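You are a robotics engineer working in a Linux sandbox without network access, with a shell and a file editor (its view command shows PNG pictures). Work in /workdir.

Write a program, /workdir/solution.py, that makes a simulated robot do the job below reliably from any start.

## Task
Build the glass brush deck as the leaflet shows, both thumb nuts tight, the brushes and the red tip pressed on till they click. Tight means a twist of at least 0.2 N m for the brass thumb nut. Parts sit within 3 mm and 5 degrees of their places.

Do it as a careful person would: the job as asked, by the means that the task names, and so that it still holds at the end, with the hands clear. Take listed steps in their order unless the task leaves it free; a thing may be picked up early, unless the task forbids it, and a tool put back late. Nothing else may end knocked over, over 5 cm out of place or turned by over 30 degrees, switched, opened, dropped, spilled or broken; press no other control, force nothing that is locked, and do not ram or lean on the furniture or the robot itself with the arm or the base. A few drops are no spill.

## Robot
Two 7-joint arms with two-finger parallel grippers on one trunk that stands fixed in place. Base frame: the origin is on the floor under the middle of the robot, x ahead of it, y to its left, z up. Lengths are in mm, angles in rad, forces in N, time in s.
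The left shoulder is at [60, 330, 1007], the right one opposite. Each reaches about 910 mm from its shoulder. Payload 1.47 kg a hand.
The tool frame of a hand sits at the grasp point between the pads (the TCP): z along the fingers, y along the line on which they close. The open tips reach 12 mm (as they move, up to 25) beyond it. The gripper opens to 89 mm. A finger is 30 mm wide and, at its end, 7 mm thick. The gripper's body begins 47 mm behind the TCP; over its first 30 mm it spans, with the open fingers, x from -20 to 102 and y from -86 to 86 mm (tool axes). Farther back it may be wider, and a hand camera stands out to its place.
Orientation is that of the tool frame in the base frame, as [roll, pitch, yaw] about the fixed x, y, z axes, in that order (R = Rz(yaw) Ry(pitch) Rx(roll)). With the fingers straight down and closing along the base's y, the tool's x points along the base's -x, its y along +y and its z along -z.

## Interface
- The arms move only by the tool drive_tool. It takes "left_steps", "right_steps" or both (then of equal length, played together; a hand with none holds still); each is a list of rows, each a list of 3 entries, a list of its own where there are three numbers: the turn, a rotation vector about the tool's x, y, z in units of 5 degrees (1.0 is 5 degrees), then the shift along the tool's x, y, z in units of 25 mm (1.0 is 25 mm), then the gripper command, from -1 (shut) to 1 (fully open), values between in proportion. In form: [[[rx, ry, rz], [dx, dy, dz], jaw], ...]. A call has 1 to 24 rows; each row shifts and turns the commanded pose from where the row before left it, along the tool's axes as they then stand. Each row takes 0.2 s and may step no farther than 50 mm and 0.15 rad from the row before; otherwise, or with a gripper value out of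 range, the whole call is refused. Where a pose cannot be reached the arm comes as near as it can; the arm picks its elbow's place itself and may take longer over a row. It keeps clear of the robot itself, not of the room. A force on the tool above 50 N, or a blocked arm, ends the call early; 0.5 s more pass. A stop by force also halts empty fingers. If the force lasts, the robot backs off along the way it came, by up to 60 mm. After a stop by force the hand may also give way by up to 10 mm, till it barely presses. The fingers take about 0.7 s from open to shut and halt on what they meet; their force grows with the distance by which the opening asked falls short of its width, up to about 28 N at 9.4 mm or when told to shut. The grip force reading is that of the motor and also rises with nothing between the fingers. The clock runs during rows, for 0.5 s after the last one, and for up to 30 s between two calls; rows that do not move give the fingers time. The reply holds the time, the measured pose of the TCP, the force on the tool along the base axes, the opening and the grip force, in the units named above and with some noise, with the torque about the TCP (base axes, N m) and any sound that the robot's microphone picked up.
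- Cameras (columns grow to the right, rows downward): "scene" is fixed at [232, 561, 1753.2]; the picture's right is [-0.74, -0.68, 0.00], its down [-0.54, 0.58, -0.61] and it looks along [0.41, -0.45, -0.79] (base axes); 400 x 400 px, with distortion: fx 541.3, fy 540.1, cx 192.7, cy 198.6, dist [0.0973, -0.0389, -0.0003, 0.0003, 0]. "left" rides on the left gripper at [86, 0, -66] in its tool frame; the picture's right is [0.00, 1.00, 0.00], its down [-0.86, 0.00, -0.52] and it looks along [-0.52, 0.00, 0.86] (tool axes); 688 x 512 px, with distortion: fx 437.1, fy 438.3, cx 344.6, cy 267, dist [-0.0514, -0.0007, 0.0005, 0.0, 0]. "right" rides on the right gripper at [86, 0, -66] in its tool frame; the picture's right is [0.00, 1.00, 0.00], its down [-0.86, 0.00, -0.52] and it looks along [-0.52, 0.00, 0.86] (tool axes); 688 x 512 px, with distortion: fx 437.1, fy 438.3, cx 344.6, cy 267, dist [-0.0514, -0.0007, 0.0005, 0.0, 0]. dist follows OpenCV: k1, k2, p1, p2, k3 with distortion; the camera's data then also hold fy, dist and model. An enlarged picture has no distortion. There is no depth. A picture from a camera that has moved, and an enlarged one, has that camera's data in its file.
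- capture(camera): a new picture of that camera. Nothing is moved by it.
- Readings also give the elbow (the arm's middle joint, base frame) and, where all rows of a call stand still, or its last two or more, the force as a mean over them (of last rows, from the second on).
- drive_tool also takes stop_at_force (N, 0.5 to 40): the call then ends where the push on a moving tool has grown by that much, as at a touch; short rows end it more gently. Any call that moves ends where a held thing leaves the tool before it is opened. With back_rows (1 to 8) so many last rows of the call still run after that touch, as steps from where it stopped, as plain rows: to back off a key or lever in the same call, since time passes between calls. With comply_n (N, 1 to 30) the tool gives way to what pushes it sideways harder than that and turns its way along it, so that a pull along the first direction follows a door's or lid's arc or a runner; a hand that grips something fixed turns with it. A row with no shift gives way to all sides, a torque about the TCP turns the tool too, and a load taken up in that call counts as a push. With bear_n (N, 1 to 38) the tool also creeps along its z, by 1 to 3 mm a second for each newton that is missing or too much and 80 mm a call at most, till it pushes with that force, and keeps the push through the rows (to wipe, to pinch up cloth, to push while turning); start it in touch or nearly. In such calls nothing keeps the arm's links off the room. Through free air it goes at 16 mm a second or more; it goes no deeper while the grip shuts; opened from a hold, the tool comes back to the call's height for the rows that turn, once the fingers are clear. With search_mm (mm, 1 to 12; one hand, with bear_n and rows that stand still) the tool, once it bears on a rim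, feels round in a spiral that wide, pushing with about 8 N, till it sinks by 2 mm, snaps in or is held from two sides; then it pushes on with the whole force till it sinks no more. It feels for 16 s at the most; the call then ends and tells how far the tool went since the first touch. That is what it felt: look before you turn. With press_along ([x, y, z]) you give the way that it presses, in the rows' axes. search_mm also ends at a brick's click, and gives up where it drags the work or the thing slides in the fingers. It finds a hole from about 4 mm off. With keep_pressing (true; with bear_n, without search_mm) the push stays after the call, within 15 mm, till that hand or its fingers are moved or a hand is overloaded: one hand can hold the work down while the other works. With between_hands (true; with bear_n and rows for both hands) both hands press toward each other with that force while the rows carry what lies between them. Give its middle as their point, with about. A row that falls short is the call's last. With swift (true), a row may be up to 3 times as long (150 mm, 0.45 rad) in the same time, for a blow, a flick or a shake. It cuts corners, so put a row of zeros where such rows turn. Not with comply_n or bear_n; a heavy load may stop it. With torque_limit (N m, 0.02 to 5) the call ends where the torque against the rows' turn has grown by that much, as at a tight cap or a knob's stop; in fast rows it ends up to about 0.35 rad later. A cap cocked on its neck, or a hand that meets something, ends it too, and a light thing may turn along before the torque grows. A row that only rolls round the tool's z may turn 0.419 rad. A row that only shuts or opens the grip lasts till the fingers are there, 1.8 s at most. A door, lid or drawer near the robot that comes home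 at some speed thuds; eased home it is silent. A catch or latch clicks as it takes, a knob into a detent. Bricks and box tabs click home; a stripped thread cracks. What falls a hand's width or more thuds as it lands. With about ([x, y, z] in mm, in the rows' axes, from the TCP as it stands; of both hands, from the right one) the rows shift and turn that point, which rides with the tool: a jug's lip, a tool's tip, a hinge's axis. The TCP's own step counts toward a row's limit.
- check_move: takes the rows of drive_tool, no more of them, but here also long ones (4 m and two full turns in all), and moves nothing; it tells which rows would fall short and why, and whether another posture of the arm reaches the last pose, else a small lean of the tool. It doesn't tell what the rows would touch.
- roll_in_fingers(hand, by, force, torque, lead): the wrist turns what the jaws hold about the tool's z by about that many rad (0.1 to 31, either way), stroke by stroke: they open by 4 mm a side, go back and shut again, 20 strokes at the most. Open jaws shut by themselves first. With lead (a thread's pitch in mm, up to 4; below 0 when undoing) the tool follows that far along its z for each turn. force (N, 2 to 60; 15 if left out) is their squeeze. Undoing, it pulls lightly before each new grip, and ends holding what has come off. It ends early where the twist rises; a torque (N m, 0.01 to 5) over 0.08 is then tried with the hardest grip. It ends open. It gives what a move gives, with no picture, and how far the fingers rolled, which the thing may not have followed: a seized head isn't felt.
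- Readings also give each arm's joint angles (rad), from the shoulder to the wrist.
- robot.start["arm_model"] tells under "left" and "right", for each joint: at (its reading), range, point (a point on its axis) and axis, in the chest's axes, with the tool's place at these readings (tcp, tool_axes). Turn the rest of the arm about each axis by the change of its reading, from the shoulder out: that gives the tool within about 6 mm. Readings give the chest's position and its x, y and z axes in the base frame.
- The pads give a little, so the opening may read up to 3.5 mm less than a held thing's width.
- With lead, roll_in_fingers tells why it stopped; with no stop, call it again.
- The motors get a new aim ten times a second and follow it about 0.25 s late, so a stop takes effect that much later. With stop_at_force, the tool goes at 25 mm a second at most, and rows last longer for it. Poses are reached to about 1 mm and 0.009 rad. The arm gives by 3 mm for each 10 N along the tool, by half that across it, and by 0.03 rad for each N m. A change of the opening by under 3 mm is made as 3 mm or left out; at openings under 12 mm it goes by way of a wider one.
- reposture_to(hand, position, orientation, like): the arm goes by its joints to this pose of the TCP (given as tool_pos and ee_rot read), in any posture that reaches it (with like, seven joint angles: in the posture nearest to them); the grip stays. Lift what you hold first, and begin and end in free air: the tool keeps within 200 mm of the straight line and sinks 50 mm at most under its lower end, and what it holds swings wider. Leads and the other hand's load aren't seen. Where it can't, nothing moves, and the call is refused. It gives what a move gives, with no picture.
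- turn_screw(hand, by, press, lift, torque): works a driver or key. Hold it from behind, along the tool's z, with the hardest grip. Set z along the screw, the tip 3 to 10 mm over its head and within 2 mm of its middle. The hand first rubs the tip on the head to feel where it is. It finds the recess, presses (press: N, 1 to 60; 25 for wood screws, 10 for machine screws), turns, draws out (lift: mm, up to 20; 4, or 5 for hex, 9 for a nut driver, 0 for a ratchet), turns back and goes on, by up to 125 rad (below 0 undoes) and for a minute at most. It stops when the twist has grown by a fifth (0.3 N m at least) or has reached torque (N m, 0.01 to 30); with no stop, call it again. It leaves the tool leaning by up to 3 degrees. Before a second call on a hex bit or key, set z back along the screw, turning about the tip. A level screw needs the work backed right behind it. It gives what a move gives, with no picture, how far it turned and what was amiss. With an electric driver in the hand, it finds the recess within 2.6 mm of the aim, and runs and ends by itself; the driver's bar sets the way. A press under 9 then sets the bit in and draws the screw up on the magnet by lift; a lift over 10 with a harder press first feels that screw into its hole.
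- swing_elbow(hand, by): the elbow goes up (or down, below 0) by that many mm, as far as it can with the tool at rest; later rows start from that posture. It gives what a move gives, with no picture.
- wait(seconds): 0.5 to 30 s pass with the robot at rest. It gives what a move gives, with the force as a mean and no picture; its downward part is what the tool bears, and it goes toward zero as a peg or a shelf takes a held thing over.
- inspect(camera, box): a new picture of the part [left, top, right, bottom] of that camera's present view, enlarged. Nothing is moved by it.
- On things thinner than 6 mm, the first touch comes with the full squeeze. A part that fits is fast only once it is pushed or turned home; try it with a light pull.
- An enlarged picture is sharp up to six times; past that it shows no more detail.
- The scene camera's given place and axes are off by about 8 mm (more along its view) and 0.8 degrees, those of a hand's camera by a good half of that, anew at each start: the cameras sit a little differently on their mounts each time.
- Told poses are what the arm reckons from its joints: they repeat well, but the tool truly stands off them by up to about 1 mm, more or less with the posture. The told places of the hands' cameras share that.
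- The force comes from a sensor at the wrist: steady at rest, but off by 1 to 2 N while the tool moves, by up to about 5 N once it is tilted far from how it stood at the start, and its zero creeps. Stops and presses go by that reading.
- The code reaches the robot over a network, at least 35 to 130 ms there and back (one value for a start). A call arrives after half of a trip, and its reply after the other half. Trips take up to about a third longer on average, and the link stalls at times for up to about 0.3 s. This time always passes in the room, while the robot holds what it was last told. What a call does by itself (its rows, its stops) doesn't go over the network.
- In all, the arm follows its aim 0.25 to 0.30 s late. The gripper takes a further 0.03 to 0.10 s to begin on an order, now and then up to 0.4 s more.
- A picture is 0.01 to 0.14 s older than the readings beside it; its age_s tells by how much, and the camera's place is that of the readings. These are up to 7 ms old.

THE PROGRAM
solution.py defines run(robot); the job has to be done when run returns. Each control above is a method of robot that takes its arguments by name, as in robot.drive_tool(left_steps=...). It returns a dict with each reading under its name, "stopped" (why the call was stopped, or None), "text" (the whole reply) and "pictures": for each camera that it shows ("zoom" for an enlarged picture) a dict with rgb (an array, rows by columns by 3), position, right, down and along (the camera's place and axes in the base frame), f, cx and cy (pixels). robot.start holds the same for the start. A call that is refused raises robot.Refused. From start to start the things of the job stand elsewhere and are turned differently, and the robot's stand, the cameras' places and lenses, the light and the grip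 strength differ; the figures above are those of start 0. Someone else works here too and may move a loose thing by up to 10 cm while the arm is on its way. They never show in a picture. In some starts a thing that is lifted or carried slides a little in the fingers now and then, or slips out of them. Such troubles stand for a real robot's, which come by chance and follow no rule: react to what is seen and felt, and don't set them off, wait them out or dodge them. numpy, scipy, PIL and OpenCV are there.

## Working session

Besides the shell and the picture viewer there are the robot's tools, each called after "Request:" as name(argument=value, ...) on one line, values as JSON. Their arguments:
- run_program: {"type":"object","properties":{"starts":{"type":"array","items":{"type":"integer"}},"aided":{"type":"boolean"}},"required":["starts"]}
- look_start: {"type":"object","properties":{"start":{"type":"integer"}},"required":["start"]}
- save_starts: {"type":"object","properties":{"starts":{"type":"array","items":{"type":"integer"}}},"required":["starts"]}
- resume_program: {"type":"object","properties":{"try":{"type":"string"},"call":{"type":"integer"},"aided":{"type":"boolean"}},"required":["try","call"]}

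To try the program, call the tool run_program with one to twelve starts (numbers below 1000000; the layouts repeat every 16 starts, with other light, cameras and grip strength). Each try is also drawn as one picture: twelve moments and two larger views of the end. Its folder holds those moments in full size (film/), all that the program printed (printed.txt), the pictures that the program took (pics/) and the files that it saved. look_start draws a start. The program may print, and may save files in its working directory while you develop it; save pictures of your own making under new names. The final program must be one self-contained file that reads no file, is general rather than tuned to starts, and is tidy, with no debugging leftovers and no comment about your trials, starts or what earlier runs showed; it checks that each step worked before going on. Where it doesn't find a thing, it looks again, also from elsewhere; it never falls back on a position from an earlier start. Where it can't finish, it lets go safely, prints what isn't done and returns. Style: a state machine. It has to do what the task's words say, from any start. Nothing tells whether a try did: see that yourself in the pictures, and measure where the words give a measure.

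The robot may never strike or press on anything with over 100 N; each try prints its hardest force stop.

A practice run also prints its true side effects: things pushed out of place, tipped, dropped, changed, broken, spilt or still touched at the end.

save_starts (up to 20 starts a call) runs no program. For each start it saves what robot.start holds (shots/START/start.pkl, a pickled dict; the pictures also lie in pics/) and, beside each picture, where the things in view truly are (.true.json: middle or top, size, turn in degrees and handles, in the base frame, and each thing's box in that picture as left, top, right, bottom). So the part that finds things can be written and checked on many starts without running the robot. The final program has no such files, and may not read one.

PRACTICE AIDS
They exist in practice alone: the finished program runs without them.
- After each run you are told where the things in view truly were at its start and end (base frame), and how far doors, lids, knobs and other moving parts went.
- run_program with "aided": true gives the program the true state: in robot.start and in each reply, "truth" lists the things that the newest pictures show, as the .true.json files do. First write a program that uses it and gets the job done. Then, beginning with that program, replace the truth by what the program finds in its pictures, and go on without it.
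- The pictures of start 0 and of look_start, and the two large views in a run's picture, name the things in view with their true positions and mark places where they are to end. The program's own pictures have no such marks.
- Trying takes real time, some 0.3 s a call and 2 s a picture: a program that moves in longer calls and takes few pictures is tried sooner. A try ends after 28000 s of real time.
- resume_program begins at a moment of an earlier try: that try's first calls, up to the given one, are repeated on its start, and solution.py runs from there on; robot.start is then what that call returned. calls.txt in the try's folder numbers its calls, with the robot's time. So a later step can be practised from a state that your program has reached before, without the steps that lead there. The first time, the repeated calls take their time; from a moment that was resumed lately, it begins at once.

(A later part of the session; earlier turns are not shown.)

View /workdir/dev/a.png

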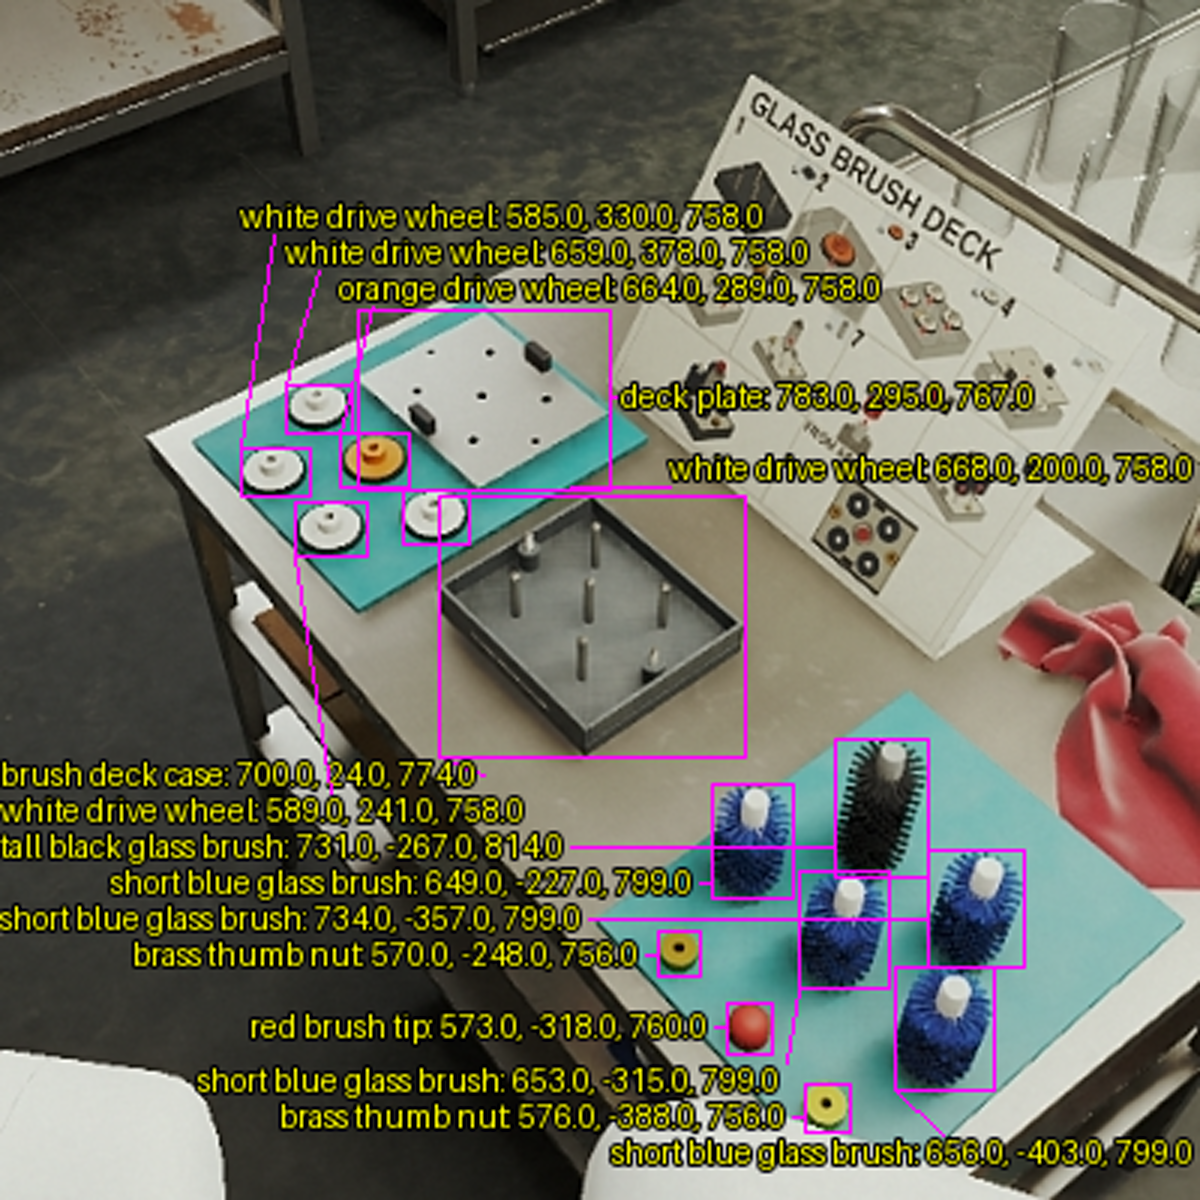

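```bash
cd /workdir; cat > dev/lib0.py <<'EOF'
import numpy as np, cv2, pickle
from scipy.spatial.transform import Rotation as Rot

def rpy(R): return Rot.from_matrix(R).as_euler('xyz')
def mat(e): return Rot.from_euler('xyz', e).as_matrix()
def Rz(a): return Rot.from_rotvec([0,0,a]).as_matrix()
DOWN = np.diag([-1.,1.,-1.])
def down(yaw=0., lean=0.):
    return Rz(yaw) @ DOWN @ Rot.from_rotvec([0,lean,0]).as_matrix()

class Arm:
    def __init__(s, robot, side):
        s.robot, s.side = robot, side
        s.r = robot.start; s.jaw = 1.0
        s.sync()
    def sync(s):
        s.p = np.array(s.r[s.side+'_tool_pos'], float); s.R = mat(s.r[s.side+'_ee_rot'])
    def rows(s, p, R, step=40., turn=0.13, n=None):
        p = np.array(p, float)
        rv = Rot.from_matrix(s.R.T @ R).as_rotvec()
        n = n or max(1, int(np.ceil(max(np.linalg.norm(p-s.p)/step, np.linalg.norm(rv)/turn))))
        out = []; Rk = s.R.copy(); dR = Rot.from_rotvec(rv/n).as_matrix()
        for k in range(n):
            out.append([list(rv/n/np.radians(5)), list(Rk.T @ (p-s.p)/n/25), s.jaw])
            Rk = Rk @ dR
        return out
    def drive(s, rows, **kw):
        for i in range(0, len(rows), 24):
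            s.r = s.robot.drive_tool(**{s.side+'_steps': rows[i:i+24]}, **kw)
            if s.r['stopped']: print('STOP', s.r['stopped']); break
        s.sync()
        return s.r
    def move(s, p, R=None, step=40., **kw):
        R = s.R if R is None else R
        r = s.drive(s.rows(p, R, step), **kw)
        print(s.side, 'move', np.round(p,1), '->', s.p, 'rot err', np.round(Rot.from_matrix(s.R.T@R).as_rotvec(),4), 't', r['t'], 'F', r[s.side+'_ft_force'], r[s.side+'_joint angles'])
        return r
EOF
cat dev/lib0.py > solution.py; cat >> solution.py <<'EOF'
def run(robot):
    L, R = Arm(robot,'left'), Arm(robot,'right')
    r = robot.inspect(camera='scene', box=[195,15,405-5,225])
    print(r['text']); print({k:v for k,v in r['pictures']['zoom'].items() if k!='rgb'}, r['pictures']['zoom']['rgb'].shape)
    r = R.move([640,-60,1020], down(0,-0.0))
    print(r['text']); print(r.keys(), r['pictures'].keys())
    r = R.move([700,-20,1000], down(0,-0.55))
    r = robot.capture(camera='right')
    print(r['text']); print(r.keys(), r['pictures'].keys())
    for box in ([0,0,344,256],[344,0,688,256],[0,256,344,512],[344,256,688,512],[172,128,516,384]):
        r = robot.inspect(camera='right', box=box)
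        print({k:v for k,v in r['pictures']['zoom'].items() if k!='rgb'}, r['pictures']['zoom']['rgb'].shape, r['t'] if 't' in r else None)
EOF
```

```text
(no output)
```

Request:
run_program(starts=[2])

```text
start 2: the program ran to its end; ended at 7 s after 9 calls; force stops 0; side effects: none; picture: runs/003_start2/film.png
truly, at the start (base frame, mm): brush deck case middle [700.0, 24.0, 774.0], turned -88.0 degrees; orange drive wheel middle [664.0, 289.0, 758.0], turned -87.0 degrees; white drive wheel middle [659.0, 378.0, 758.0], turned -87.0 degrees; white drive wheel middle [668.0, 200.0, 758.0], turned -87.0 degrees; white drive wheel middle [585.0, 330.0, 758.0], turned -87.0 degrees; white drive wheel middle [589.0, 241.0, 758.0], turned -87.0 degrees; deck plate middle [783.0, 295.0, 767.0], turned -87.0 degrees; tall black glass brush middle [731.0, -267.0, 814.0], turned -88.0 degrees; short blue glass brush middle [649.0, -227.0, 799.0], turned -88.0 degrees; short blue glass brush middle [653.0, -315.0, 799.0], turned -88.0 degrees; short blue glass brush middle [656.0, -403.0, 799.0], turned -88.0 degrees; short blue glass brush middle [734.0, -357.0, 799.0], turned -88.0 degrees; red brush tip middle [573.0, -318.0, 760.0], turned -88.0 degrees; brass thumb nut middle [570.0, -248.0, 756.0], turned -88.0 degrees; brass thumb nut middle [576.0, -388.0, 756.0], turned -88.0 degrees
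truly, at the end (base frame, mm): brush deck case middle [700.0, 24.0, 774.0], turned -88.0 degrees; orange drive wheel middle [664.0, 289.0, 758.0], turned -87.0 degrees; white drive wheel middle [659.0, 378.0, 758.0], turned -87.0 degrees; white drive wheel middle [668.0, 200.0, 758.0], turned -87.0 degrees; white drive wheel middle [585.0, 330.0, 758.0], turned -87.0 degrees; white drive wheel middle [589.0, 241.0, 758.0], turned -87.0 degrees; deck plate middle [783.0, 295.0, 767.0], turned -87.0 degrees; tall black glass brush middle [731.0, -267.0, 814.0], turned -88.0 degrees; short blue glass brush middle [649.0, -227.0, 799.0], turned -88.0 degrees; short blue glass brush middle [653.0, -315.0, 799.0], turned -88.0 degrees; short blue glass brush middle [656.0, -403.0, 799.0], turned -88.0 degrees; short blue glass brush middle [734.0, -357.0, 799.0], turned -88.0 degrees; red brush tip middle [573.0, -318.0, 760.0], turned -88.0 degrees; brass thumb nut middle [570.0, -248.0, 756.0], turned -88.0 degrees; brass thumb nut middle [576.0, -388.0, 756.0], turned -88.0 degrees; brush deck leaflet middle [995.0, 45.0, 873.0], turned -89.0 degrees
_gripper_width: 88.7
right_gripper_force: 0.1
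right_joint angles: [-2.15, -1.323, 1.114, 1.021, 1.592, 2.087, 3.06]
right_elbow: [251.9, -123.0, 1101.0]
right hand out of reach, approached as far as the arm can: row 16 (row 16: joint 7 at its end (1 is at the shoulder); short by 17.0 mm and 0.0 rad)
right joints allow a turn about the tool's z of: [0.0, -6.109]
chest position: [-0.1, -0.0, 1006.9]
chest axes: [[1.0, 0.0001, 0.0], [-0.0001, 1.0, 0.0], [0.0, 0.0, 1.0]]
dict_keys(['stopped', 'text', 't', 'left_tool_pos', 'left_ee_rot', 'left_ft_force', 'left_moment', 'left_gripper_width', 'left_gripper_force', 'left_joint angles', 'left_elbow', 'right_tool_pos', 'right_ee_rot', 'right_ft_force', 'right_moment', 'right_gripper_width', 'right_gripper_force', 'right_joint angles', 'right_elbow', 'right hand out of reach, approached as far as the arm can', "right joints allow a turn about the tool's z of", 'chest position', 'chest axes', 'pictures']) dict_keys([])
right move [ 700  -20 1000] -> [ 699.2  -19.7 1000.7] rot err [-0.0051  0.      0.0056] t 6.2 F [-0.4, 0.3, 1.0] [-1.868, -1.59, 1.093, 1.391, 1.724, 1.489, 3.06]
taken
dict_keys(['stopped', 'text', 'taken', 'pictures']) dict_keys(['right'])
{'position': array([ 590.8,  -20.6, 1012.7]), 'right': array([-0.0034,  1.    , -0.0061]), 'down': array([0.4595, 0.007 , 0.8881]), 'along': array([ 8.882e-01,  2.000e-04, -4.596e-01]), 'f': 817.7, 'cx': 687.1, 'cy': 530.0, 'age_s': 0.027} (510, 688, 3) None
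{'position': array([ 590.8,  -20.7, 1012.6]), 'right': array([-0.0033,  1.    , -0.0061]), 'down': array([0.4595, 0.007 , 0.8881]), 'along': array([ 8.882e-01,  1.000e-04, -4.595e-01]), 'f': 818.0, 'cx': 3.0, 'cy': 530.0, 'age_s': 0.04} (510, 688, 3) None
{'position': array([ 590.8,  -20.7, 1012.6]), 'right': array([-0.0033,  1.    , -0.0061]), 'down': array([0.4596, 0.007 , 0.8881]), 'along': array([ 8.881e-01,  1.000e-04, -4.596e-01]), 'f': 826.6, 'cx': 688.9, 'cy': 21.6, 'age_s': 0.033} (510, 688, 3) None
{'position': array([ 590.8,  -20.7, 1012.7]), 'right': array([-0.0033,  1.    , -0.0061]), 'down': array([0.4596, 0.007 , 0.8881]), 'along': array([ 8.881e-01,  1.000e-04, -4.596e-01]), 'f': 827.0, 'cx': 1.3, 'cy': 21.6, 'age_s': 0.05} (510, 688, 3) None
{'position': array([ 590.8,  -20.7, 1012.7]), 'right': array([-0.0034,  1.    , -0.0061]), 'down': array([0.4597, 0.007 , 0.8881]), 'along': array([ 8.881e-01,  2.000e-04, -4.597e-01]), 'f': 861.4, 'cx': 345.1, 'cy': 277.0, 'age_s': 0.04} (510, 688, 3) None
```

```bash
cd /workdir; ls -R runs/003_start2; cat runs/003_start2/printed.txt | head -70; cat runs/003_start2/calls.txt
```

```text
runs/003_start2:
calls.txt
film
film.png
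pics
printed.txt
solution.py

runs/003_start2/film:
00_0s.png
01_0s.png
02_0s.png
03_6s.png
04_6s.png
05_6s.png
06_6s.png
07_6s.png
08_6s.png
09_7s.png
10_7s.png
11_7s.png

runs/003_start2/pics:
000_left.json
000_left.png
000_right.json
000_right.png
000_scene.json
000_scene.png
001_zoom.json
001_zoom.png
005_right.json
005_right.png
006_zoom.json
006_zoom.png
007_zoom.json
007_zoom.png
008_zoom.json
008_zoom.png
009_zoom.json
009_zoom.png
010_zoom.json
010_zoom.png
1.92 times; it has an f, cx and cy of its own
{'position': array([ 184.4, -637.4, 1763.5]), 'right': array([ 0.8106, -0.5856,  0.    ]), 'down': array([-0.4478, -0.6199, -0.6444]), 'along': array([ 0.3774,  0.5224, -0.7647]), 'f': 1023.8, 'cx': 3.9, 'cy': 349.1, 'age_s': 0.034} (400, 400, 3)
right move [ 640  -60 1020] -> [ 631.7  -75.8 1022.2] rot err [ 0.0036 -0.      0.0004] t 4.4 F [0.0, 0.0, 0.2] [-2.15, -1.323, 1.114, 1.021, 1.592, 2.087, 3.06]
t: 4.4
left_tool_pos: [445.4, 673.6, 1034.3]
left_ee_rot: [-3.141, 0.0, -3.141]
left_ft_force: [-0.5, 0.0, 0.1]
left_moment: [0.0, -0.06, -0.01]
left_gripper_width: 88.7
left_gripper_force: 0.0
left_joint angles: [-0.482, 0.131, -0.265, 1.695, 0.035, 1.319, 2.388]
left_elbow: [132.0, 383.1, 1291.1]
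right_tool_pos: [631.7, -75.8, 1022.2]
right_ee_rot: [3.138, 0.0, 3.142]
right_ft_force: [0.0, 0.0, 0.2]
right_moment: [0.0, -0.01, -0.01]
right_gripper_width: 88.7
right_gripper_force: 0.1
right_joint angles: [-2.15, -1.323, 1.114, 1.021, 1.592, 2.087, 3.06]
right_elbow: [251.9, -123.0, 1101.0]
right hand out of reach, approached as far as the arm can: row 16 (row 16: joint 7 at its end (1 is at the shoulder); short by 17.0 mm and 0.0 rad)
right joints allow a turn about the tool's z of: [0.0, -6.109]
chest position: [-0.1, -0.0, 1006.9]
chest axes: [[1.0, 0.0001, 0.0], [-0.0001, 1.0, 0.0], [0.0, 0.0, 1.0]]
dict_keys(['stopped', 'text', 't', 'left_tool_pos', 'left_ee_rot', 'left_ft_force', 'left_moment', 'left_gripper_width', 'left_gripper_force', 'left_joint angles', 'left_elbow', 'right_tool_pos', 'right_ee_rot', 'right_ft_force', 'right_moment', 'right_gripper_width', 'right_gripper_force', 'right_joint angles', 'right_elbow', 'right hand out of reach, approached as far as the arm can', "right joints allow a turn about the tool's z of", 'chest position', 'chest axes', 'pictures']) dict_keys([])
right move [ 700  -20 1000] -> [ 699.2  -19.7 1000.7] rot err [-0.0051  0.      0.0056] t 6.2 F [-0.4, 0.3, 1.0] [-1.868, -1.59, 1.093, 1.391, 1.724, 1.489, 3.06]
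taken
dict_keys(['stopped', 'text', 'taken', 'pictures']) dict_keys(['right'])
{'position': array([ 590.8,  -20.6, 1012.7]), 'right': array([-0.0034,  1.    , -0.0061]), 'down': array([0.4595, 0.007 , 0.8881]), 'along': array([ 8.882e-01,  2.000e-04, -4.596e-01]), 'f': 817.7, 'cx': 687.1, 'cy': 530.0, 'age_s': 0.027} (510, 688, 3) None
{'position': array([ 590.8,  -20.7, 1012.6]), 'right': array([-0.0033,  1.    , -0.0061]), 'down': array([0.4595, 0.007 , 0.8881]), 'along': array([ 8.882e-01,  1.000e-04, -4.595e-01]), 'f': 818.0, 'cx': 3.0, 'cy': 530.0, 'age_s': 0.04} (510, 688, 3) None
{'position': array([ 590.8,  -20.7, 1012.6]), 'right': array([-0.0033,  1.    , -0.0061]), 'down': array([0.4596, 0.007 , 0.8881]), 'along': array([ 8.881e-01,  1.000e-04, -4.596e-01]), 'f': 826.6, 'cx': 688.9, 'cy': 21.6, 'age_s': 0.033} (510, 688, 3) None
{'position': array([ 590.8,  -20.7, 1012.7]), 'right': array([-0.0033,  1.    , -0.0061]), 'down': array([0.4596, 0.007 , 0.8881]), 'along': array([ 8.881e-01,  1.000e-04, -4.596e-01]), 'f': 827.0, 'cx': 1.3, 'cy': 21.6, 'age_s': 0.05} (510, 688, 3) None
{'position': array([ 590.8,  -20.7, 1012.7]), 'right': array([-0.0034,  1.    , -0.0061]), 'down': array([0.4597, 0.007 , 0.8881]), 'along': array([ 8.881e-01,  2.000e-04, -4.597e-01]), 'f': 861.4, 'cx': 345.1, 'cy': 277.0, 'age_s': 0.04} (510, 688, 3) None
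1 0.1 s inspect
2 4.4 s drive_tool
3 6.2 s drive_tool
4 6.4 s capture
5 6.6 s inspect
6 6.8 s inspect
7 6.9 s inspect
8 7.1 s inspect
9 7.2 s inspect
```

View /workdir/runs/003_start2/film.png

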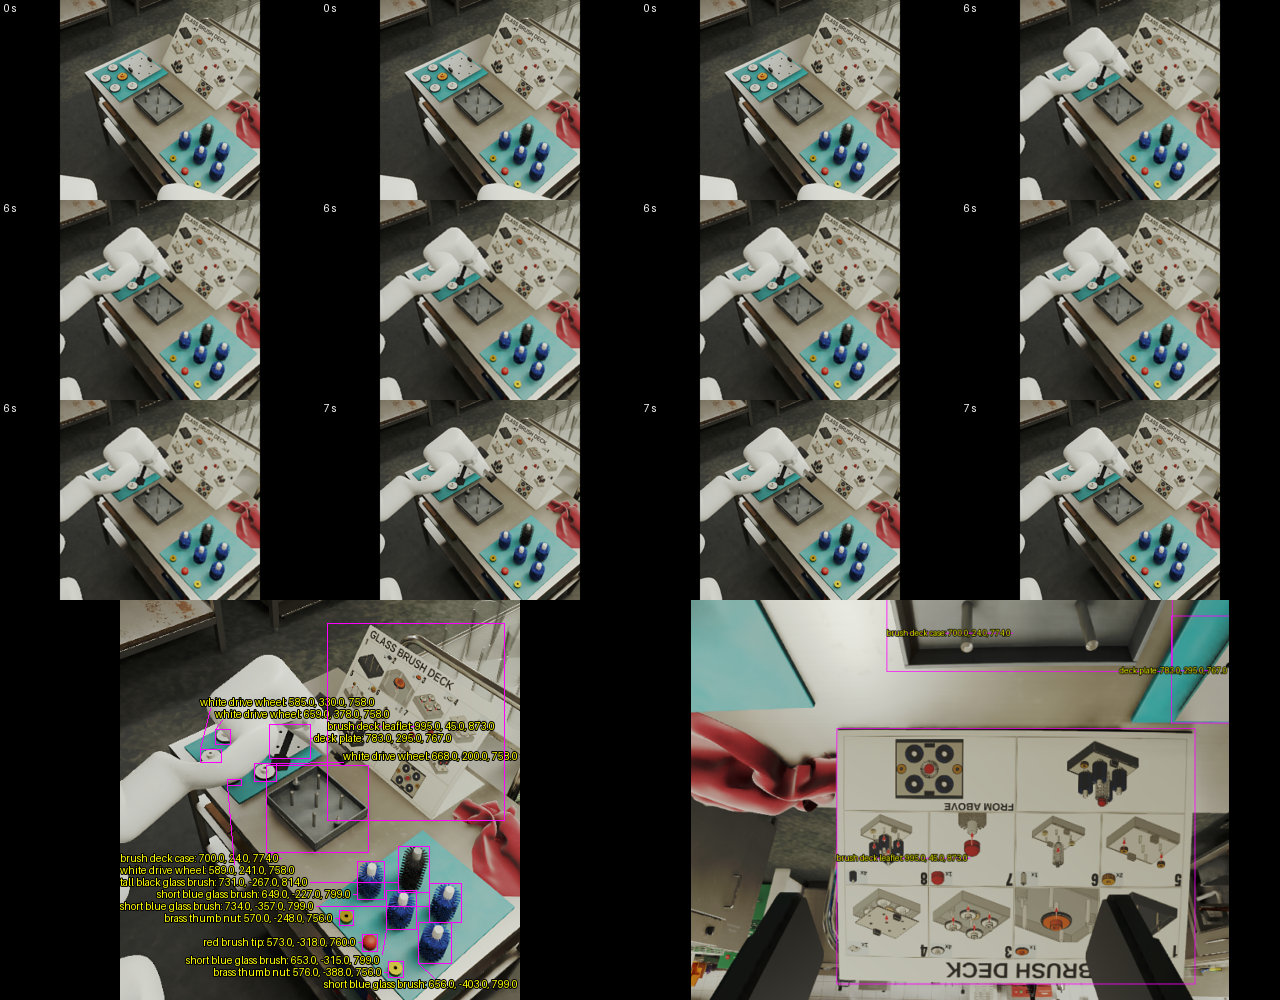

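```bash
cd /workdir; cat dev/lib0.py > solution.py; cat >> solution.py <<'EOF'
def run(robot):
    L, R = Arm(robot,'left'), Arm(robot,'right')
    R.r = robot.reposture_to(hand='right', position=[560,-200,1020], orientation=list(rpy(down())), like=[1.857, -0.541, -1.497, 1.817, -0.548, 1.398, -2.665]); R.sync()
    print(R.r['text'])
    r = R.move([740,40,1080], down(0,-0.25))
    r = robot.capture(camera='right')
    r = R.move([760,40,1090], down(0,-0.45))
    r = robot.capture(camera='right')
    cam = r['pictures']['right']
    for y in (130,250,370):
        for x in (110,270,430):
            r = robot.inspect(camera='right', box=[x-10,y-10,x+170,y+124])
EOF
```

```text
(no output)
```

Request:
run_program(starts=[2])

```text
start 2: the program ran to its end; ended at 11 s after 14 calls; force stops 0; side effects: none; picture: runs/004_start2/film.png
truly, at the start (base frame, mm): brush deck case middle [700.0, 24.0, 774.0], turned -88.0 degrees; orange drive wheel middle [664.0, 289.0, 758.0], turned -87.0 degrees; white drive wheel middle [659.0, 378.0, 758.0], turned -87.0 degrees; white drive wheel middle [668.0, 200.0, 758.0], turned -87.0 degrees; white drive wheel middle [585.0, 330.0, 758.0], turned -87.0 degrees; white drive wheel middle [589.0, 241.0, 758.0], turned -87.0 degrees; deck plate middle [783.0, 295.0, 767.0], turned -87.0 degrees; tall black glass brush middle [731.0, -267.0, 814.0], turned -88.0 degrees; short blue glass brush middle [649.0, -227.0, 799.0], turned -88.0 degrees; short blue glass brush middle [653.0, -315.0, 799.0], turned -88.0 degrees; short blue glass brush middle [656.0, -403.0, 799.0], turned -88.0 degrees; short blue glass brush middle [734.0, -357.0, 799.0], turned -88.0 degrees; red brush tip middle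 [573.0, -318.0, 760.0], turned -88.0 degrees; brass thumb nut middle [570.0, -248.0, 756.0], turned -88.0 degrees; brass thumb nut middle [576.0, -388.0, 756.0], turned -88.0 degrees
truly, at the end (base frame, mm): brush deck case middle [700.0, 24.0, 774.0], turned -88.0 degrees; orange drive wheel middle [664.0, 289.0, 758.0], turned -87.0 degrees; white drive wheel middle [659.0, 378.0, 758.0], turned -87.0 degrees; white drive wheel middle [668.0, 200.0, 758.0], turned -87.0 degrees; white drive wheel middle [585.0, 330.0, 758.0], turned -87.0 degrees; white drive wheel middle [589.0, 241.0, 758.0], turned -87.0 degrees; deck plate middle [783.0, 295.0, 767.0], turned -87.0 degrees; tall black glass brush middle [731.0, -267.0, 814.0], turned -88.0 degrees; short blue glass brush middle [649.0, -227.0, 799.0], turned -88.0 degrees; short blue glass brush middle [653.0, -315.0, 799.0], turned -88.0 degrees; short blue glass brush middle [656.0, -403.0, 799.0], turned -88.0 degrees; short blue glass brush middle [734.0, -357.0, 799.0], turned -88.0 degrees; red brush tip middle [573.0, -318.0, 760.0], turned -88.0 degrees; brass thumb nut middle [570.0, -248.0, 756.0], turned -88.0 degrees; brass thumb nut middle [576.0, -388.0, 756.0], turned -88.0 degrees; brush deck leaflet middle [995.0, 45.0, 873.0], turned -89.0 degrees
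t: 6.3
left_tool_pos: [445.4, 673.5, 1034.4]
left_ee_rot: [-3.141, 0.0, -3.141]
left_ft_force: [-0.1, 0.2, -0.1]
left_moment: [-0.04, -0.01, 0.0]
left_gripper_width: 88.7
left_gripper_force: 0.0
left_joint angles: [-0.482, 0.131, -0.265, 1.695, 0.035, 1.319, 2.389]
left_elbow: [132.0, 383.1, 1291.1]
right_tool_pos: [559.9, -199.7, 1019.9]
right_ee_rot: [-3.14, 0.003, 3.14]
right_ft_force: [0.1, -0.1, 0.2]
right_moment: [0.03, 0.0, 0.01]
right_gripper_width: 88.7
right_gripper_force: 0.1
right_joint angles: [2.218, -0.539, -1.658, 1.707, -0.548, 1.407, -2.498]
right_elbow: [194.9, -422.0, 1256.0]
chest position: [-0.1, -0.0, 1006.9]
chest axes: [[1.0, 0.0, 0.0], [0.0, 1.0, 0.0], [0.0, 0.0, 1.0]]
right move [ 740   40 1080] -> [ 668.9  -54.9 1057. ] rot err [ 0.0089 -0.098   0.0011] t 8.2 F [-0.5, -0.3, 0.4] [3.058, -1.037, -1.606, 0.859, -1.239, 1.777, -2.335]
right move [ 760   40 1090] -> [ 669.5  -53.9 1056.2] rot err [-0.0005 -0.291   0.0037] t 9.3 F [-0.1, 0.3, 0.5] [3.063, -1.033, -1.613, 0.86, -1.244, 1.775, -2.334]
```

```bash
cd /workdir; cat > dev/kin.py <<'EOF'
import numpy as np, pickle
from scipy.spatial.transform import Rotation as Rot
from scipy.optimize import least_squares
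d=pickle.load(open('/workdir/shots/0/start.pkl','rb'))
AM=d['arm_model']; CH=np.array([0,0,1007.])
def fk(side,q):
    m=AM[side]; R=np.eye(3); t=np.zeros(3); pts=[]
    for a,p,ax,qq in zip(m['at'],m['point'],m['axis'],q):
        p=np.array(p); ax=np.array(ax); ax=ax/np.linalg.norm(ax)
        pts.append(R@p+t+CH)
        Rj=Rot.from_rotvec(ax*(qq-a)).as_matrix()
        t=t+R@(p-Rj@p); R=R@Rj
    return R@np.array(m['tcp'])+t+CH, R@np.array(m['tool_axes']).T, pts
def ik(side,p,R,q0,w=0.01):
    rg=np.array(AM[side]['range']); q0=np.array(q0,float)
    def f(q):
        pp,RR,_=fk(side,q)
        return np.r_[(pp-p),200*Rot.from_matrix(R.T@RR).as_rotvec(),w*(q-q0)*np.array([0,0,10,0,0,0,0])]
    s=least_squares(f,np.clip(q0,rg[:,0]+.01,rg[:,1]-.01),bounds=(rg[:,0],rg[:,1]))
    return s.x,np.linalg.norm(s.fun[:6])
if __name__=='__main__':
    def Rz(a): return Rot.from_rotvec([0,0,a]).as_matrix()
    def tool(az,lean): return Rz(az)@np.diag([1.,-1,-1])@Rot.from_rotvec([0,lean,0]).as_matrix()
    print(tool(0,0.5)[:,2])
    for side,sg in (('right',-1),('left',1)):
        for p,lean in [((560,sg*300,950),0),((700,0,800),0),((700,0,800),0.5),((780,-sg*60,800),0.5),((780,-sg*60,950),0.5),((570,sg*300,760),0.5),((570,sg*220,760),0.5)]:
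            p=np.array(p,float); az=np.arctan2(p[1]-sg*330,p[0]-60)
            q,e=ik(side,p,tool(az,lean),[-sg*az,sg*0.6,0,1.3,0,1,0])
            print(side,p,lean,round(az,2),q.round(2),round(e,2),fk(side,q)[2][3].round())
EOF
python3 dev/kin.py
```

```text
[ 0.47942554  0.         -0.87758256]
right [ 560. -300.  950.] 0 0.06 [ 0.06  0.12 -0.    1.95 -0.    1.07 -0.  ] 0.0 [ 147. -325. 1292.]
right [700.   0. 800.] 0 0.48 [ 0.48  1.22  0.    0.61 -0.    1.32 -0.  ] 0.0 [ 321. -196. 1058.]
right [700.   0. 800.] 0.5 0.48 [ 0.48  0.79  0.    1.6   0.    0.25 -0.  ] 0.0 [ 277. -218. 1177.]
right [780.  60. 800.] 0.5 0.5 [ 0.5   1.21 -0.    0.82  0.    0.61 -0.  ] 0.0 [ 317. -191. 1062.]
right [780.  60. 950.] 0.5 0.5 [ 0.5   1.1  -0.    0.59 -0.    0.95 -0.  ] 0.0 [ 310. -194. 1094.]
right [ 570. -300.  760.] 0.5 0.06 [ 0.06  0.42  0.    2.48 -0.   -0.25  0.  ] 0.0 [ 227. -320. 1253.]
right [ 570. -220.  760.] 0.5 0.21 [ 0.21  0.44  0.    2.44 -0.   -0.23  0.  ] 0.0 [ 228. -294. 1250.]
left [560. 300. 950.] 0 -0.06 [ 0.06  0.12  0.    1.95 -0.    1.07 -0.  ] 0.0 [ 147.  325. 1292.]
left [700.   0. 800.] 0 -0.48 [ 0.48  1.22  0.    0.61 -0.    1.31  0.  ] 0.0 [ 321.  196. 1059.]
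left [700.   0. 800.] 0.5 -0.48 [ 0.48  0.79 -0.    1.6   0.    0.25 -0.  ] 0.0 [ 277.  218. 1177.]
left [780. -60. 800.] 0.5 -0.5 [ 0.5   1.21  0.    0.82 -0.    0.61  0.  ] 0.0 [ 317.  191. 1062.]
left [780. -60. 950.] 0.5 -0.5 [ 0.5   1.1   0.    0.6  -0.    0.95  0.  ] 0.0 [ 310.  194. 1094.]
left [570. 300. 760.] 0.5 -0.06 [ 0.06  0.42  0.    2.48 -0.   -0.25  0.  ] 0.0 [ 227.  320. 1253.]
left [570. 220. 760.] 0.5 -0.21 [ 0.21  0.44  0.    2.44 -0.   -0.23  0.  ] 0.0 [ 228.  294. 1250.]
```

```bash
cd /workdir; cat >> dev/lib0.py <<'EOF'
def tool(az,lean): return Rz(az)@np.diag([1.,-1,-1])@Rot.from_rotvec([0,lean,0]).as_matrix()
def azim(side,p): return np.arctan2(p[1]-(330 if side=='left' else -330), p[0]-60)
def project(cam,P):
    v=np.asarray(P,float)-cam['position']; z=v@cam['along']; x=v@cam['right']/z; y=v@cam['down']/z
    r2=x*x+y*y; k=cam.get('dist',np.zeros(5)); s=1+k[0]*r2+k[1]*r2*r2
    return np.array([cam['cx']+cam['f']*x*s, cam['cy']+cam.get('fy',cam['f'])*y*s])
def zoom(robot, name, cam, P, half):
    u,v=project(cam,P); h,w=cam['rgb'].shape[:2]
    hx=half; hy=half*h/w
    u=np.clip(u,hx,w-hx); v=np.clip(v,hy,h-hy)
    return robot.inspect(camera=name, box=[int(u-hx),int(v-hy),int(u+hx),int(v+hy)])['pictures']['zoom']
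def lookpose(target, dist, az, lean):
    R=tool(az,lean); along=R@np.array([-0.516,0,0.8565])
    return np.array(target)-dist*along-R@np.array([86,0,-66.]), R
EOF
cat dev/lib0.py > solution.py; cat >> solution.py <<'EOF'
def run(robot):
    L, R = Arm(robot,'left'), Arm(robot,'right')
    R.r = robot.reposture_to(hand='right', position=[560,-300,1000], orientation=list(rpy(tool(0.06,0.5))), like=[0.06,0.0,0,2.1,0,0.6,0]); R.sync()
    print(R.r['text'])
    r = R.move(*lookpose([995,45,873],400,0.1,1.35))
    r = robot.capture(camera='right')
    cam = r['pictures']['right']
    up=np.array([0.5,0,0.866])
    for v in (60,-15,-95):
        for y in (135,45,-45,-135):
            zoom(robot,'right',cam,np.array([995,45+y,873])+v*up,66)
EOF
```

```text
(no output)
```

Request:
run_program(starts=[2])

```text
start 2: the program ran to its end; ended at 8 s after 15 calls; force stops 0; side effects: none; picture: runs/005_start2/film.png
truly, at the start (base frame, mm): brush deck case middle [700.0, 24.0, 774.0], turned -88.0 degrees; orange drive wheel middle [664.0, 289.0, 758.0], turned -87.0 degrees; white drive wheel middle [659.0, 378.0, 758.0], turned -87.0 degrees; white drive wheel middle [668.0, 200.0, 758.0], turned -87.0 degrees; white drive wheel middle [585.0, 330.0, 758.0], turned -87.0 degrees; white drive wheel middle [589.0, 241.0, 758.0], turned -87.0 degrees; deck plate middle [783.0, 295.0, 767.0], turned -87.0 degrees; tall black glass brush middle [731.0, -267.0, 814.0], turned -88.0 degrees; short blue glass brush middle [649.0, -227.0, 799.0], turned -88.0 degrees; short blue glass brush middle [653.0, -315.0, 799.0], turned -88.0 degrees; short blue glass brush middle [656.0, -403.0, 799.0], turned -88.0 degrees; short blue glass brush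 middle [734.0, -357.0, 799.0], turned -88.0 degrees; red brush tip middle [573.0, -318.0, 760.0], turned -88.0 degrees; brass thumb nut middle [570.0, -248.0, 756.0], turned -88.0 degrees; brass thumb nut middle [576.0, -388.0, 756.0], turned -88.0 degrees
truly, at the end (base frame, mm): brush deck case middle [700.0, 24.0, 774.0], turned -88.0 degrees; orange drive wheel middle [664.0, 289.0, 758.0], turned -87.0 degrees; white drive wheel middle [659.0, 378.0, 758.0], turned -87.0 degrees; white drive wheel middle [668.0, 200.0, 758.0], turned -87.0 degrees; white drive wheel middle [585.0, 330.0, 758.0], turned -87.0 degrees; deck plate middle [783.0, 295.0, 767.0], turned -87.0 degrees; tall black glass brush middle [731.0, -267.0, 814.0], turned -88.0 degrees; short blue glass brush middle [649.0, -227.0, 799.0], turned -88.0 degrees; short blue glass brush middle [653.0, -315.0, 799.0], turned -88.0 degrees; short blue glass brush middle [656.0, -403.0, 799.0], turned -88.0 degrees; short blue glass brush middle [734.0, -357.0, 799.0], turned -88.0 degrees; red brush tip middle [573.0, -318.0, 760.0], turned -88.0 degrees; brass thumb nut middle [570.0, -248.0, 756.0], turned -88.0 degrees; brass thumb nut middle [576.0, -388.0, 756.0], turned -88.0 degrees; brush deck leaflet middle [995.0, 45.0, 873.0], turned -89.0 degrees; drive wheel board middle [714.0, 292.0, 748.0], turned -87.0 degrees
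t: 3.5
left_tool_pos: [445.4, 673.5, 1034.4]
left_ee_rot: [-3.141, 0.0, -3.141]
left_ft_force: [0.2, 0.0, -0.2]
left_moment: [-0.01, 0.03, 0.0]
left_gripper_width: 88.7
left_gripper_force: 0.0
left_joint angles: [-0.482, 0.131, -0.265, 1.695, 0.035, 1.319, 2.389]
left_elbow: [132.0, 383.1, 1291.1]
right_tool_pos: [559.8, -299.5, 999.5]
right_ee_rot: [3.138, -0.501, 0.058]
right_ft_force: [-0.3, 0.3, 0.7]
right_moment: [-0.04, 0.01, -0.01]
right_gripper_width: 88.7
right_gripper_force: 0.1
right_joint angles: [0.054, -0.22, 0.009, 2.377, -0.009, 0.485, 0.012]
right_elbow: [46.9, -330.0, 1304.0]
chest position: [-0.1, -0.0, 1006.9]
chest axes: [[1.0, 0.0, 0.0], [0.0, 1.0, 0.0], [0.0, 0.0, 1.0]]
right move [ 752.7   20.7 1051.1] -> [ 752.    20.8 1052.6] rot err [-0.0019  0.006  -0.0025] t 6.2 F [-0.5, 0.5, 2.4] [0.279, 0.56, 0.321, 1.503, -2.089, 0.557, 2.091]
```

```bash
cd /workdir; ls runs/005_start2/pics; python3 -c "
import cv2,glob,numpy as np
fs=sorted(glob.glob('runs/005_start2/pics/*zoom.png'))
ims=[cv2.resize(cv2.imread(f),(688,510)) for f in fs]
cv2.imwrite('dev/a.png',np.vstack([np.hstack(ims[0:2]),np.hstack(ims[2:4])]))
cv2.imwrite('dev/b.png',np.vstack([np.hstack(ims[4:6]),np.hstack(ims[6:8])]))
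cv2.imwrite('dev/c.png',np.vstack([np.hstack(ims[8:10]),np.hstack(ims[10:12])]))
"; cp $(ls runs/005_start2/pics/*right.png | tail -1) dev/d.png
```

```text
000_left.json
000_left.png
000_right.json
000_right.png
000_scene.json
000_scene.png
004_right.json
004_right.png
005_zoom.json
005_zoom.png
006_zoom.json
006_zoom.png
007_zoom.json
007_zoom.png
008_zoom.json
008_zoom.png
009_zoom.json
009_zoom.png
010_zoom.json
010_zoom.png
011_zoom.json
011_zoom.png
012_zoom.json
012_zoom.png
013_zoom.json
013_zoom.png
014_zoom.json
014_zoom.png
015_zoom.json
015_zoom.png
016_zoom.json
016_zoom.png
```

View /workdir/dev/d.png

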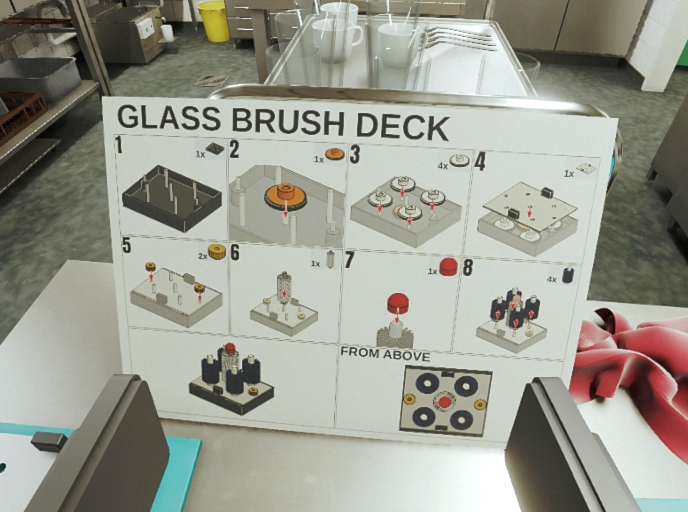

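View /workdir/dev/a.png

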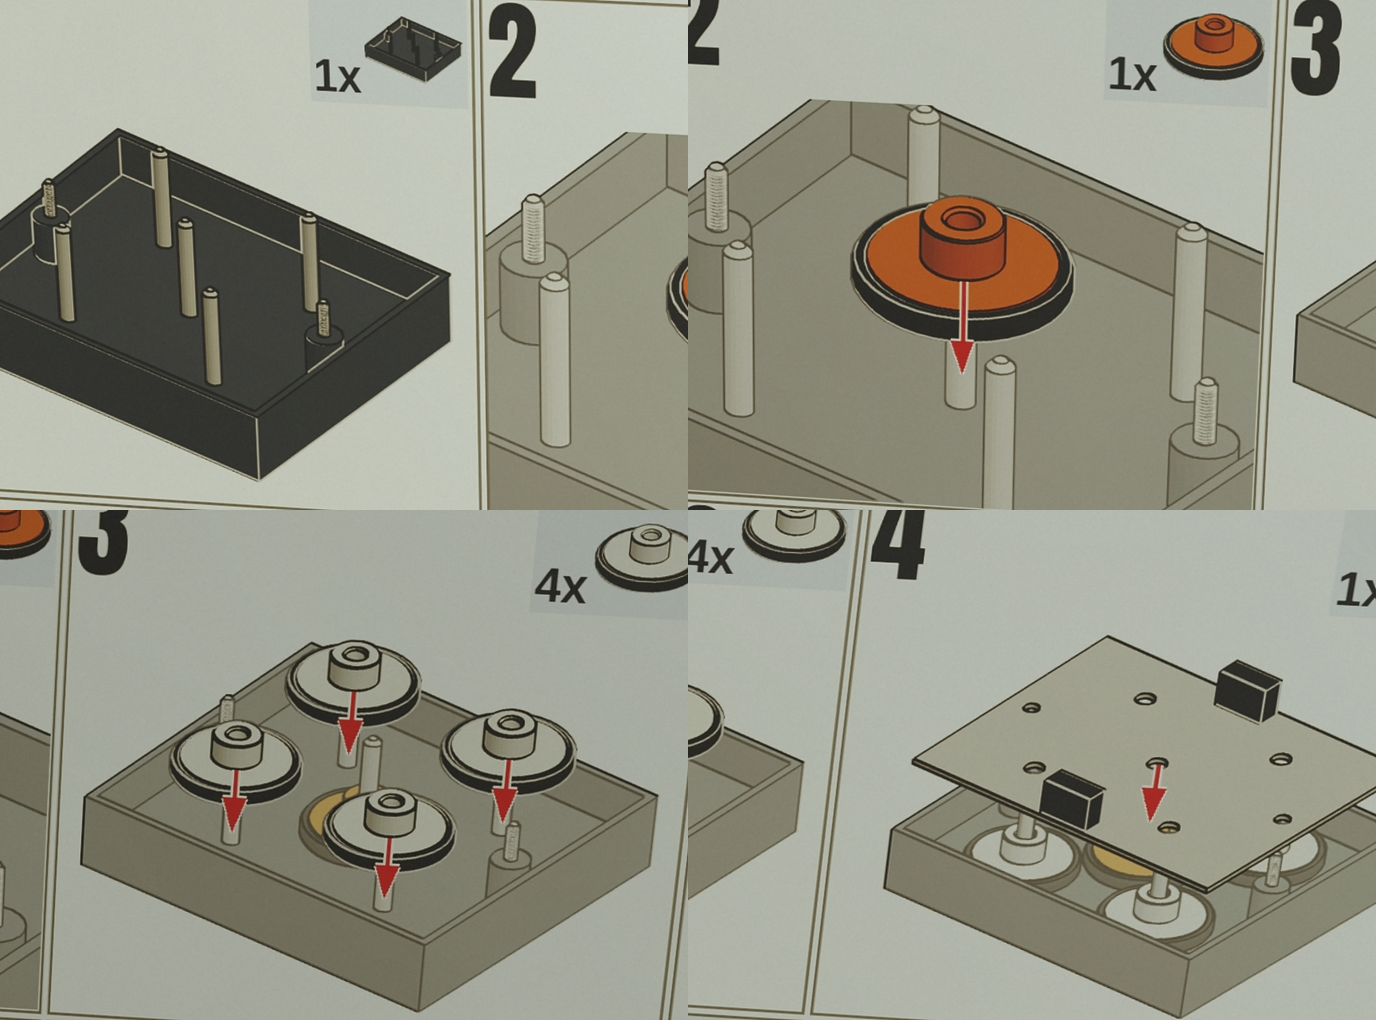

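View /workdir/dev/b.png

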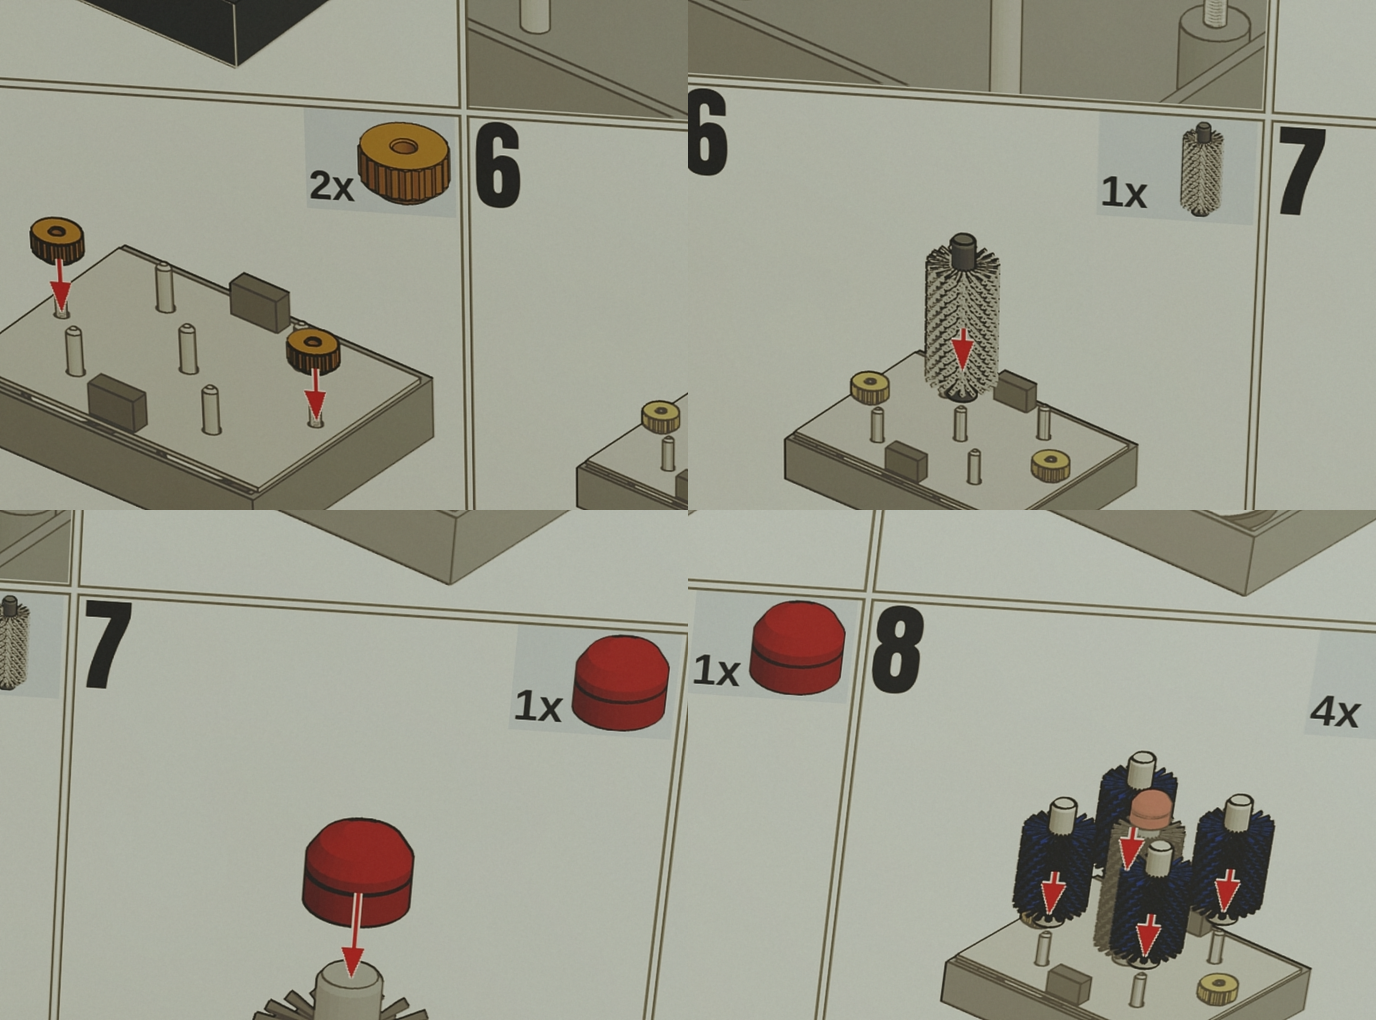

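View /workdir/dev/c.png

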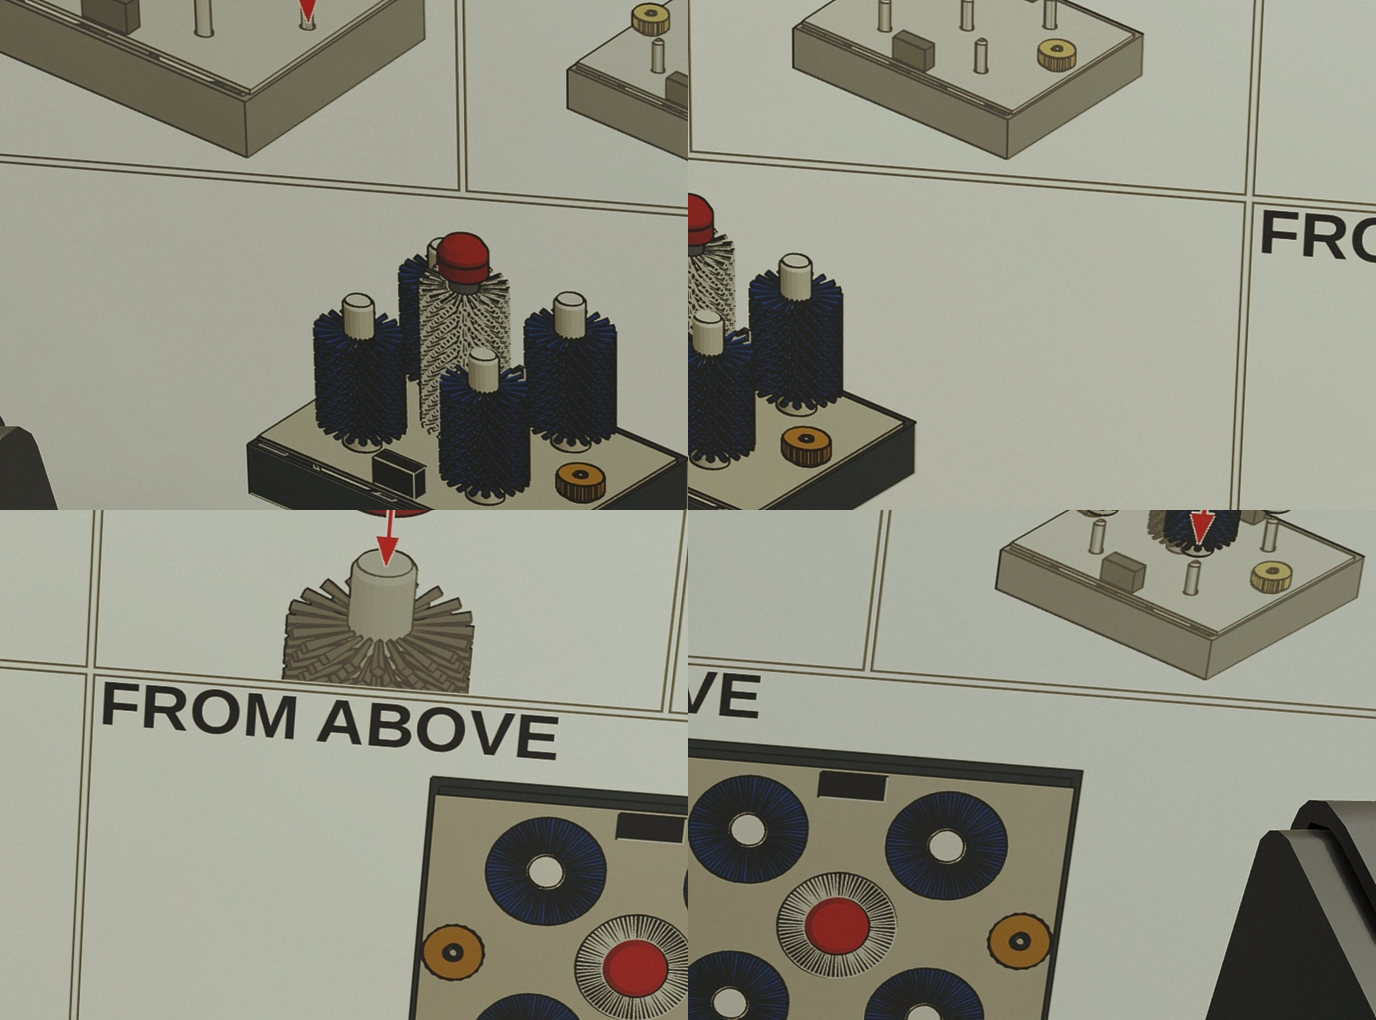

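```bash
cd /workdir; cat dev/lib0.py > solution.py; cat >> solution.py <<'EOF'
def run(robot):
    L, R = Arm(robot,'left'), Arm(robot,'right')
    print(robot.start['truth'])
    R.r = robot.reposture_to(hand='right', position=[560,-300,1000], orientation=list(rpy(tool(0.06,0.5))), like=[0.06,0.0,0,2.1,0,0.6,0]); R.sync()
    L.r = robot.reposture_to(hand='left', position=[560,300,1000], orientation=list(rpy(tool(-0.06,0.5))), like=[0.06,0.0,0,2.1,0,0.6,0]); L.sync()
    def view(A, tgt, dist, az, lean, zs=()):
        A.move(*lookpose(tgt,dist,az,lean))
        r = robot.capture(camera=A.side); cam=r['pictures'][A.side]
        for P,h in zs: zoom(robot,A.side,cam,P,h)
    view(R,[680,-315,780],330,0.0,0.545)
    view(R,[600,-315,760],260,0.0,0.545,[([570,-248,760],58),([573,-318,760],58)])
    view(R,[640,-280,790],330,0.1,1.3,[([570,-248,756],58),([573,-318,760],58),([649,-227,799],100),([731,-267,830],100)])
    view(R,[700,24,780],280,0.45,0.545)
    view(R,[700,24,780],280,0.45,1.2,[([700,24,790],58),([703,-50,790],58)])
    R.move([560,-300,1000],tool(0.06,0.5))
    view(L,[720,290,760],330,0.0,0.545,[([664,289,760],58)])
    view(L,[700,290,760],260,0.0,1.3,[([664,289,760],70),([716,291,770],70)])
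    view(L,[700,24,780],280,-0.45,0.545)
    view(L,[700,24,780],280,-0.45,1.2)
EOF
```

```text
(no output)
```

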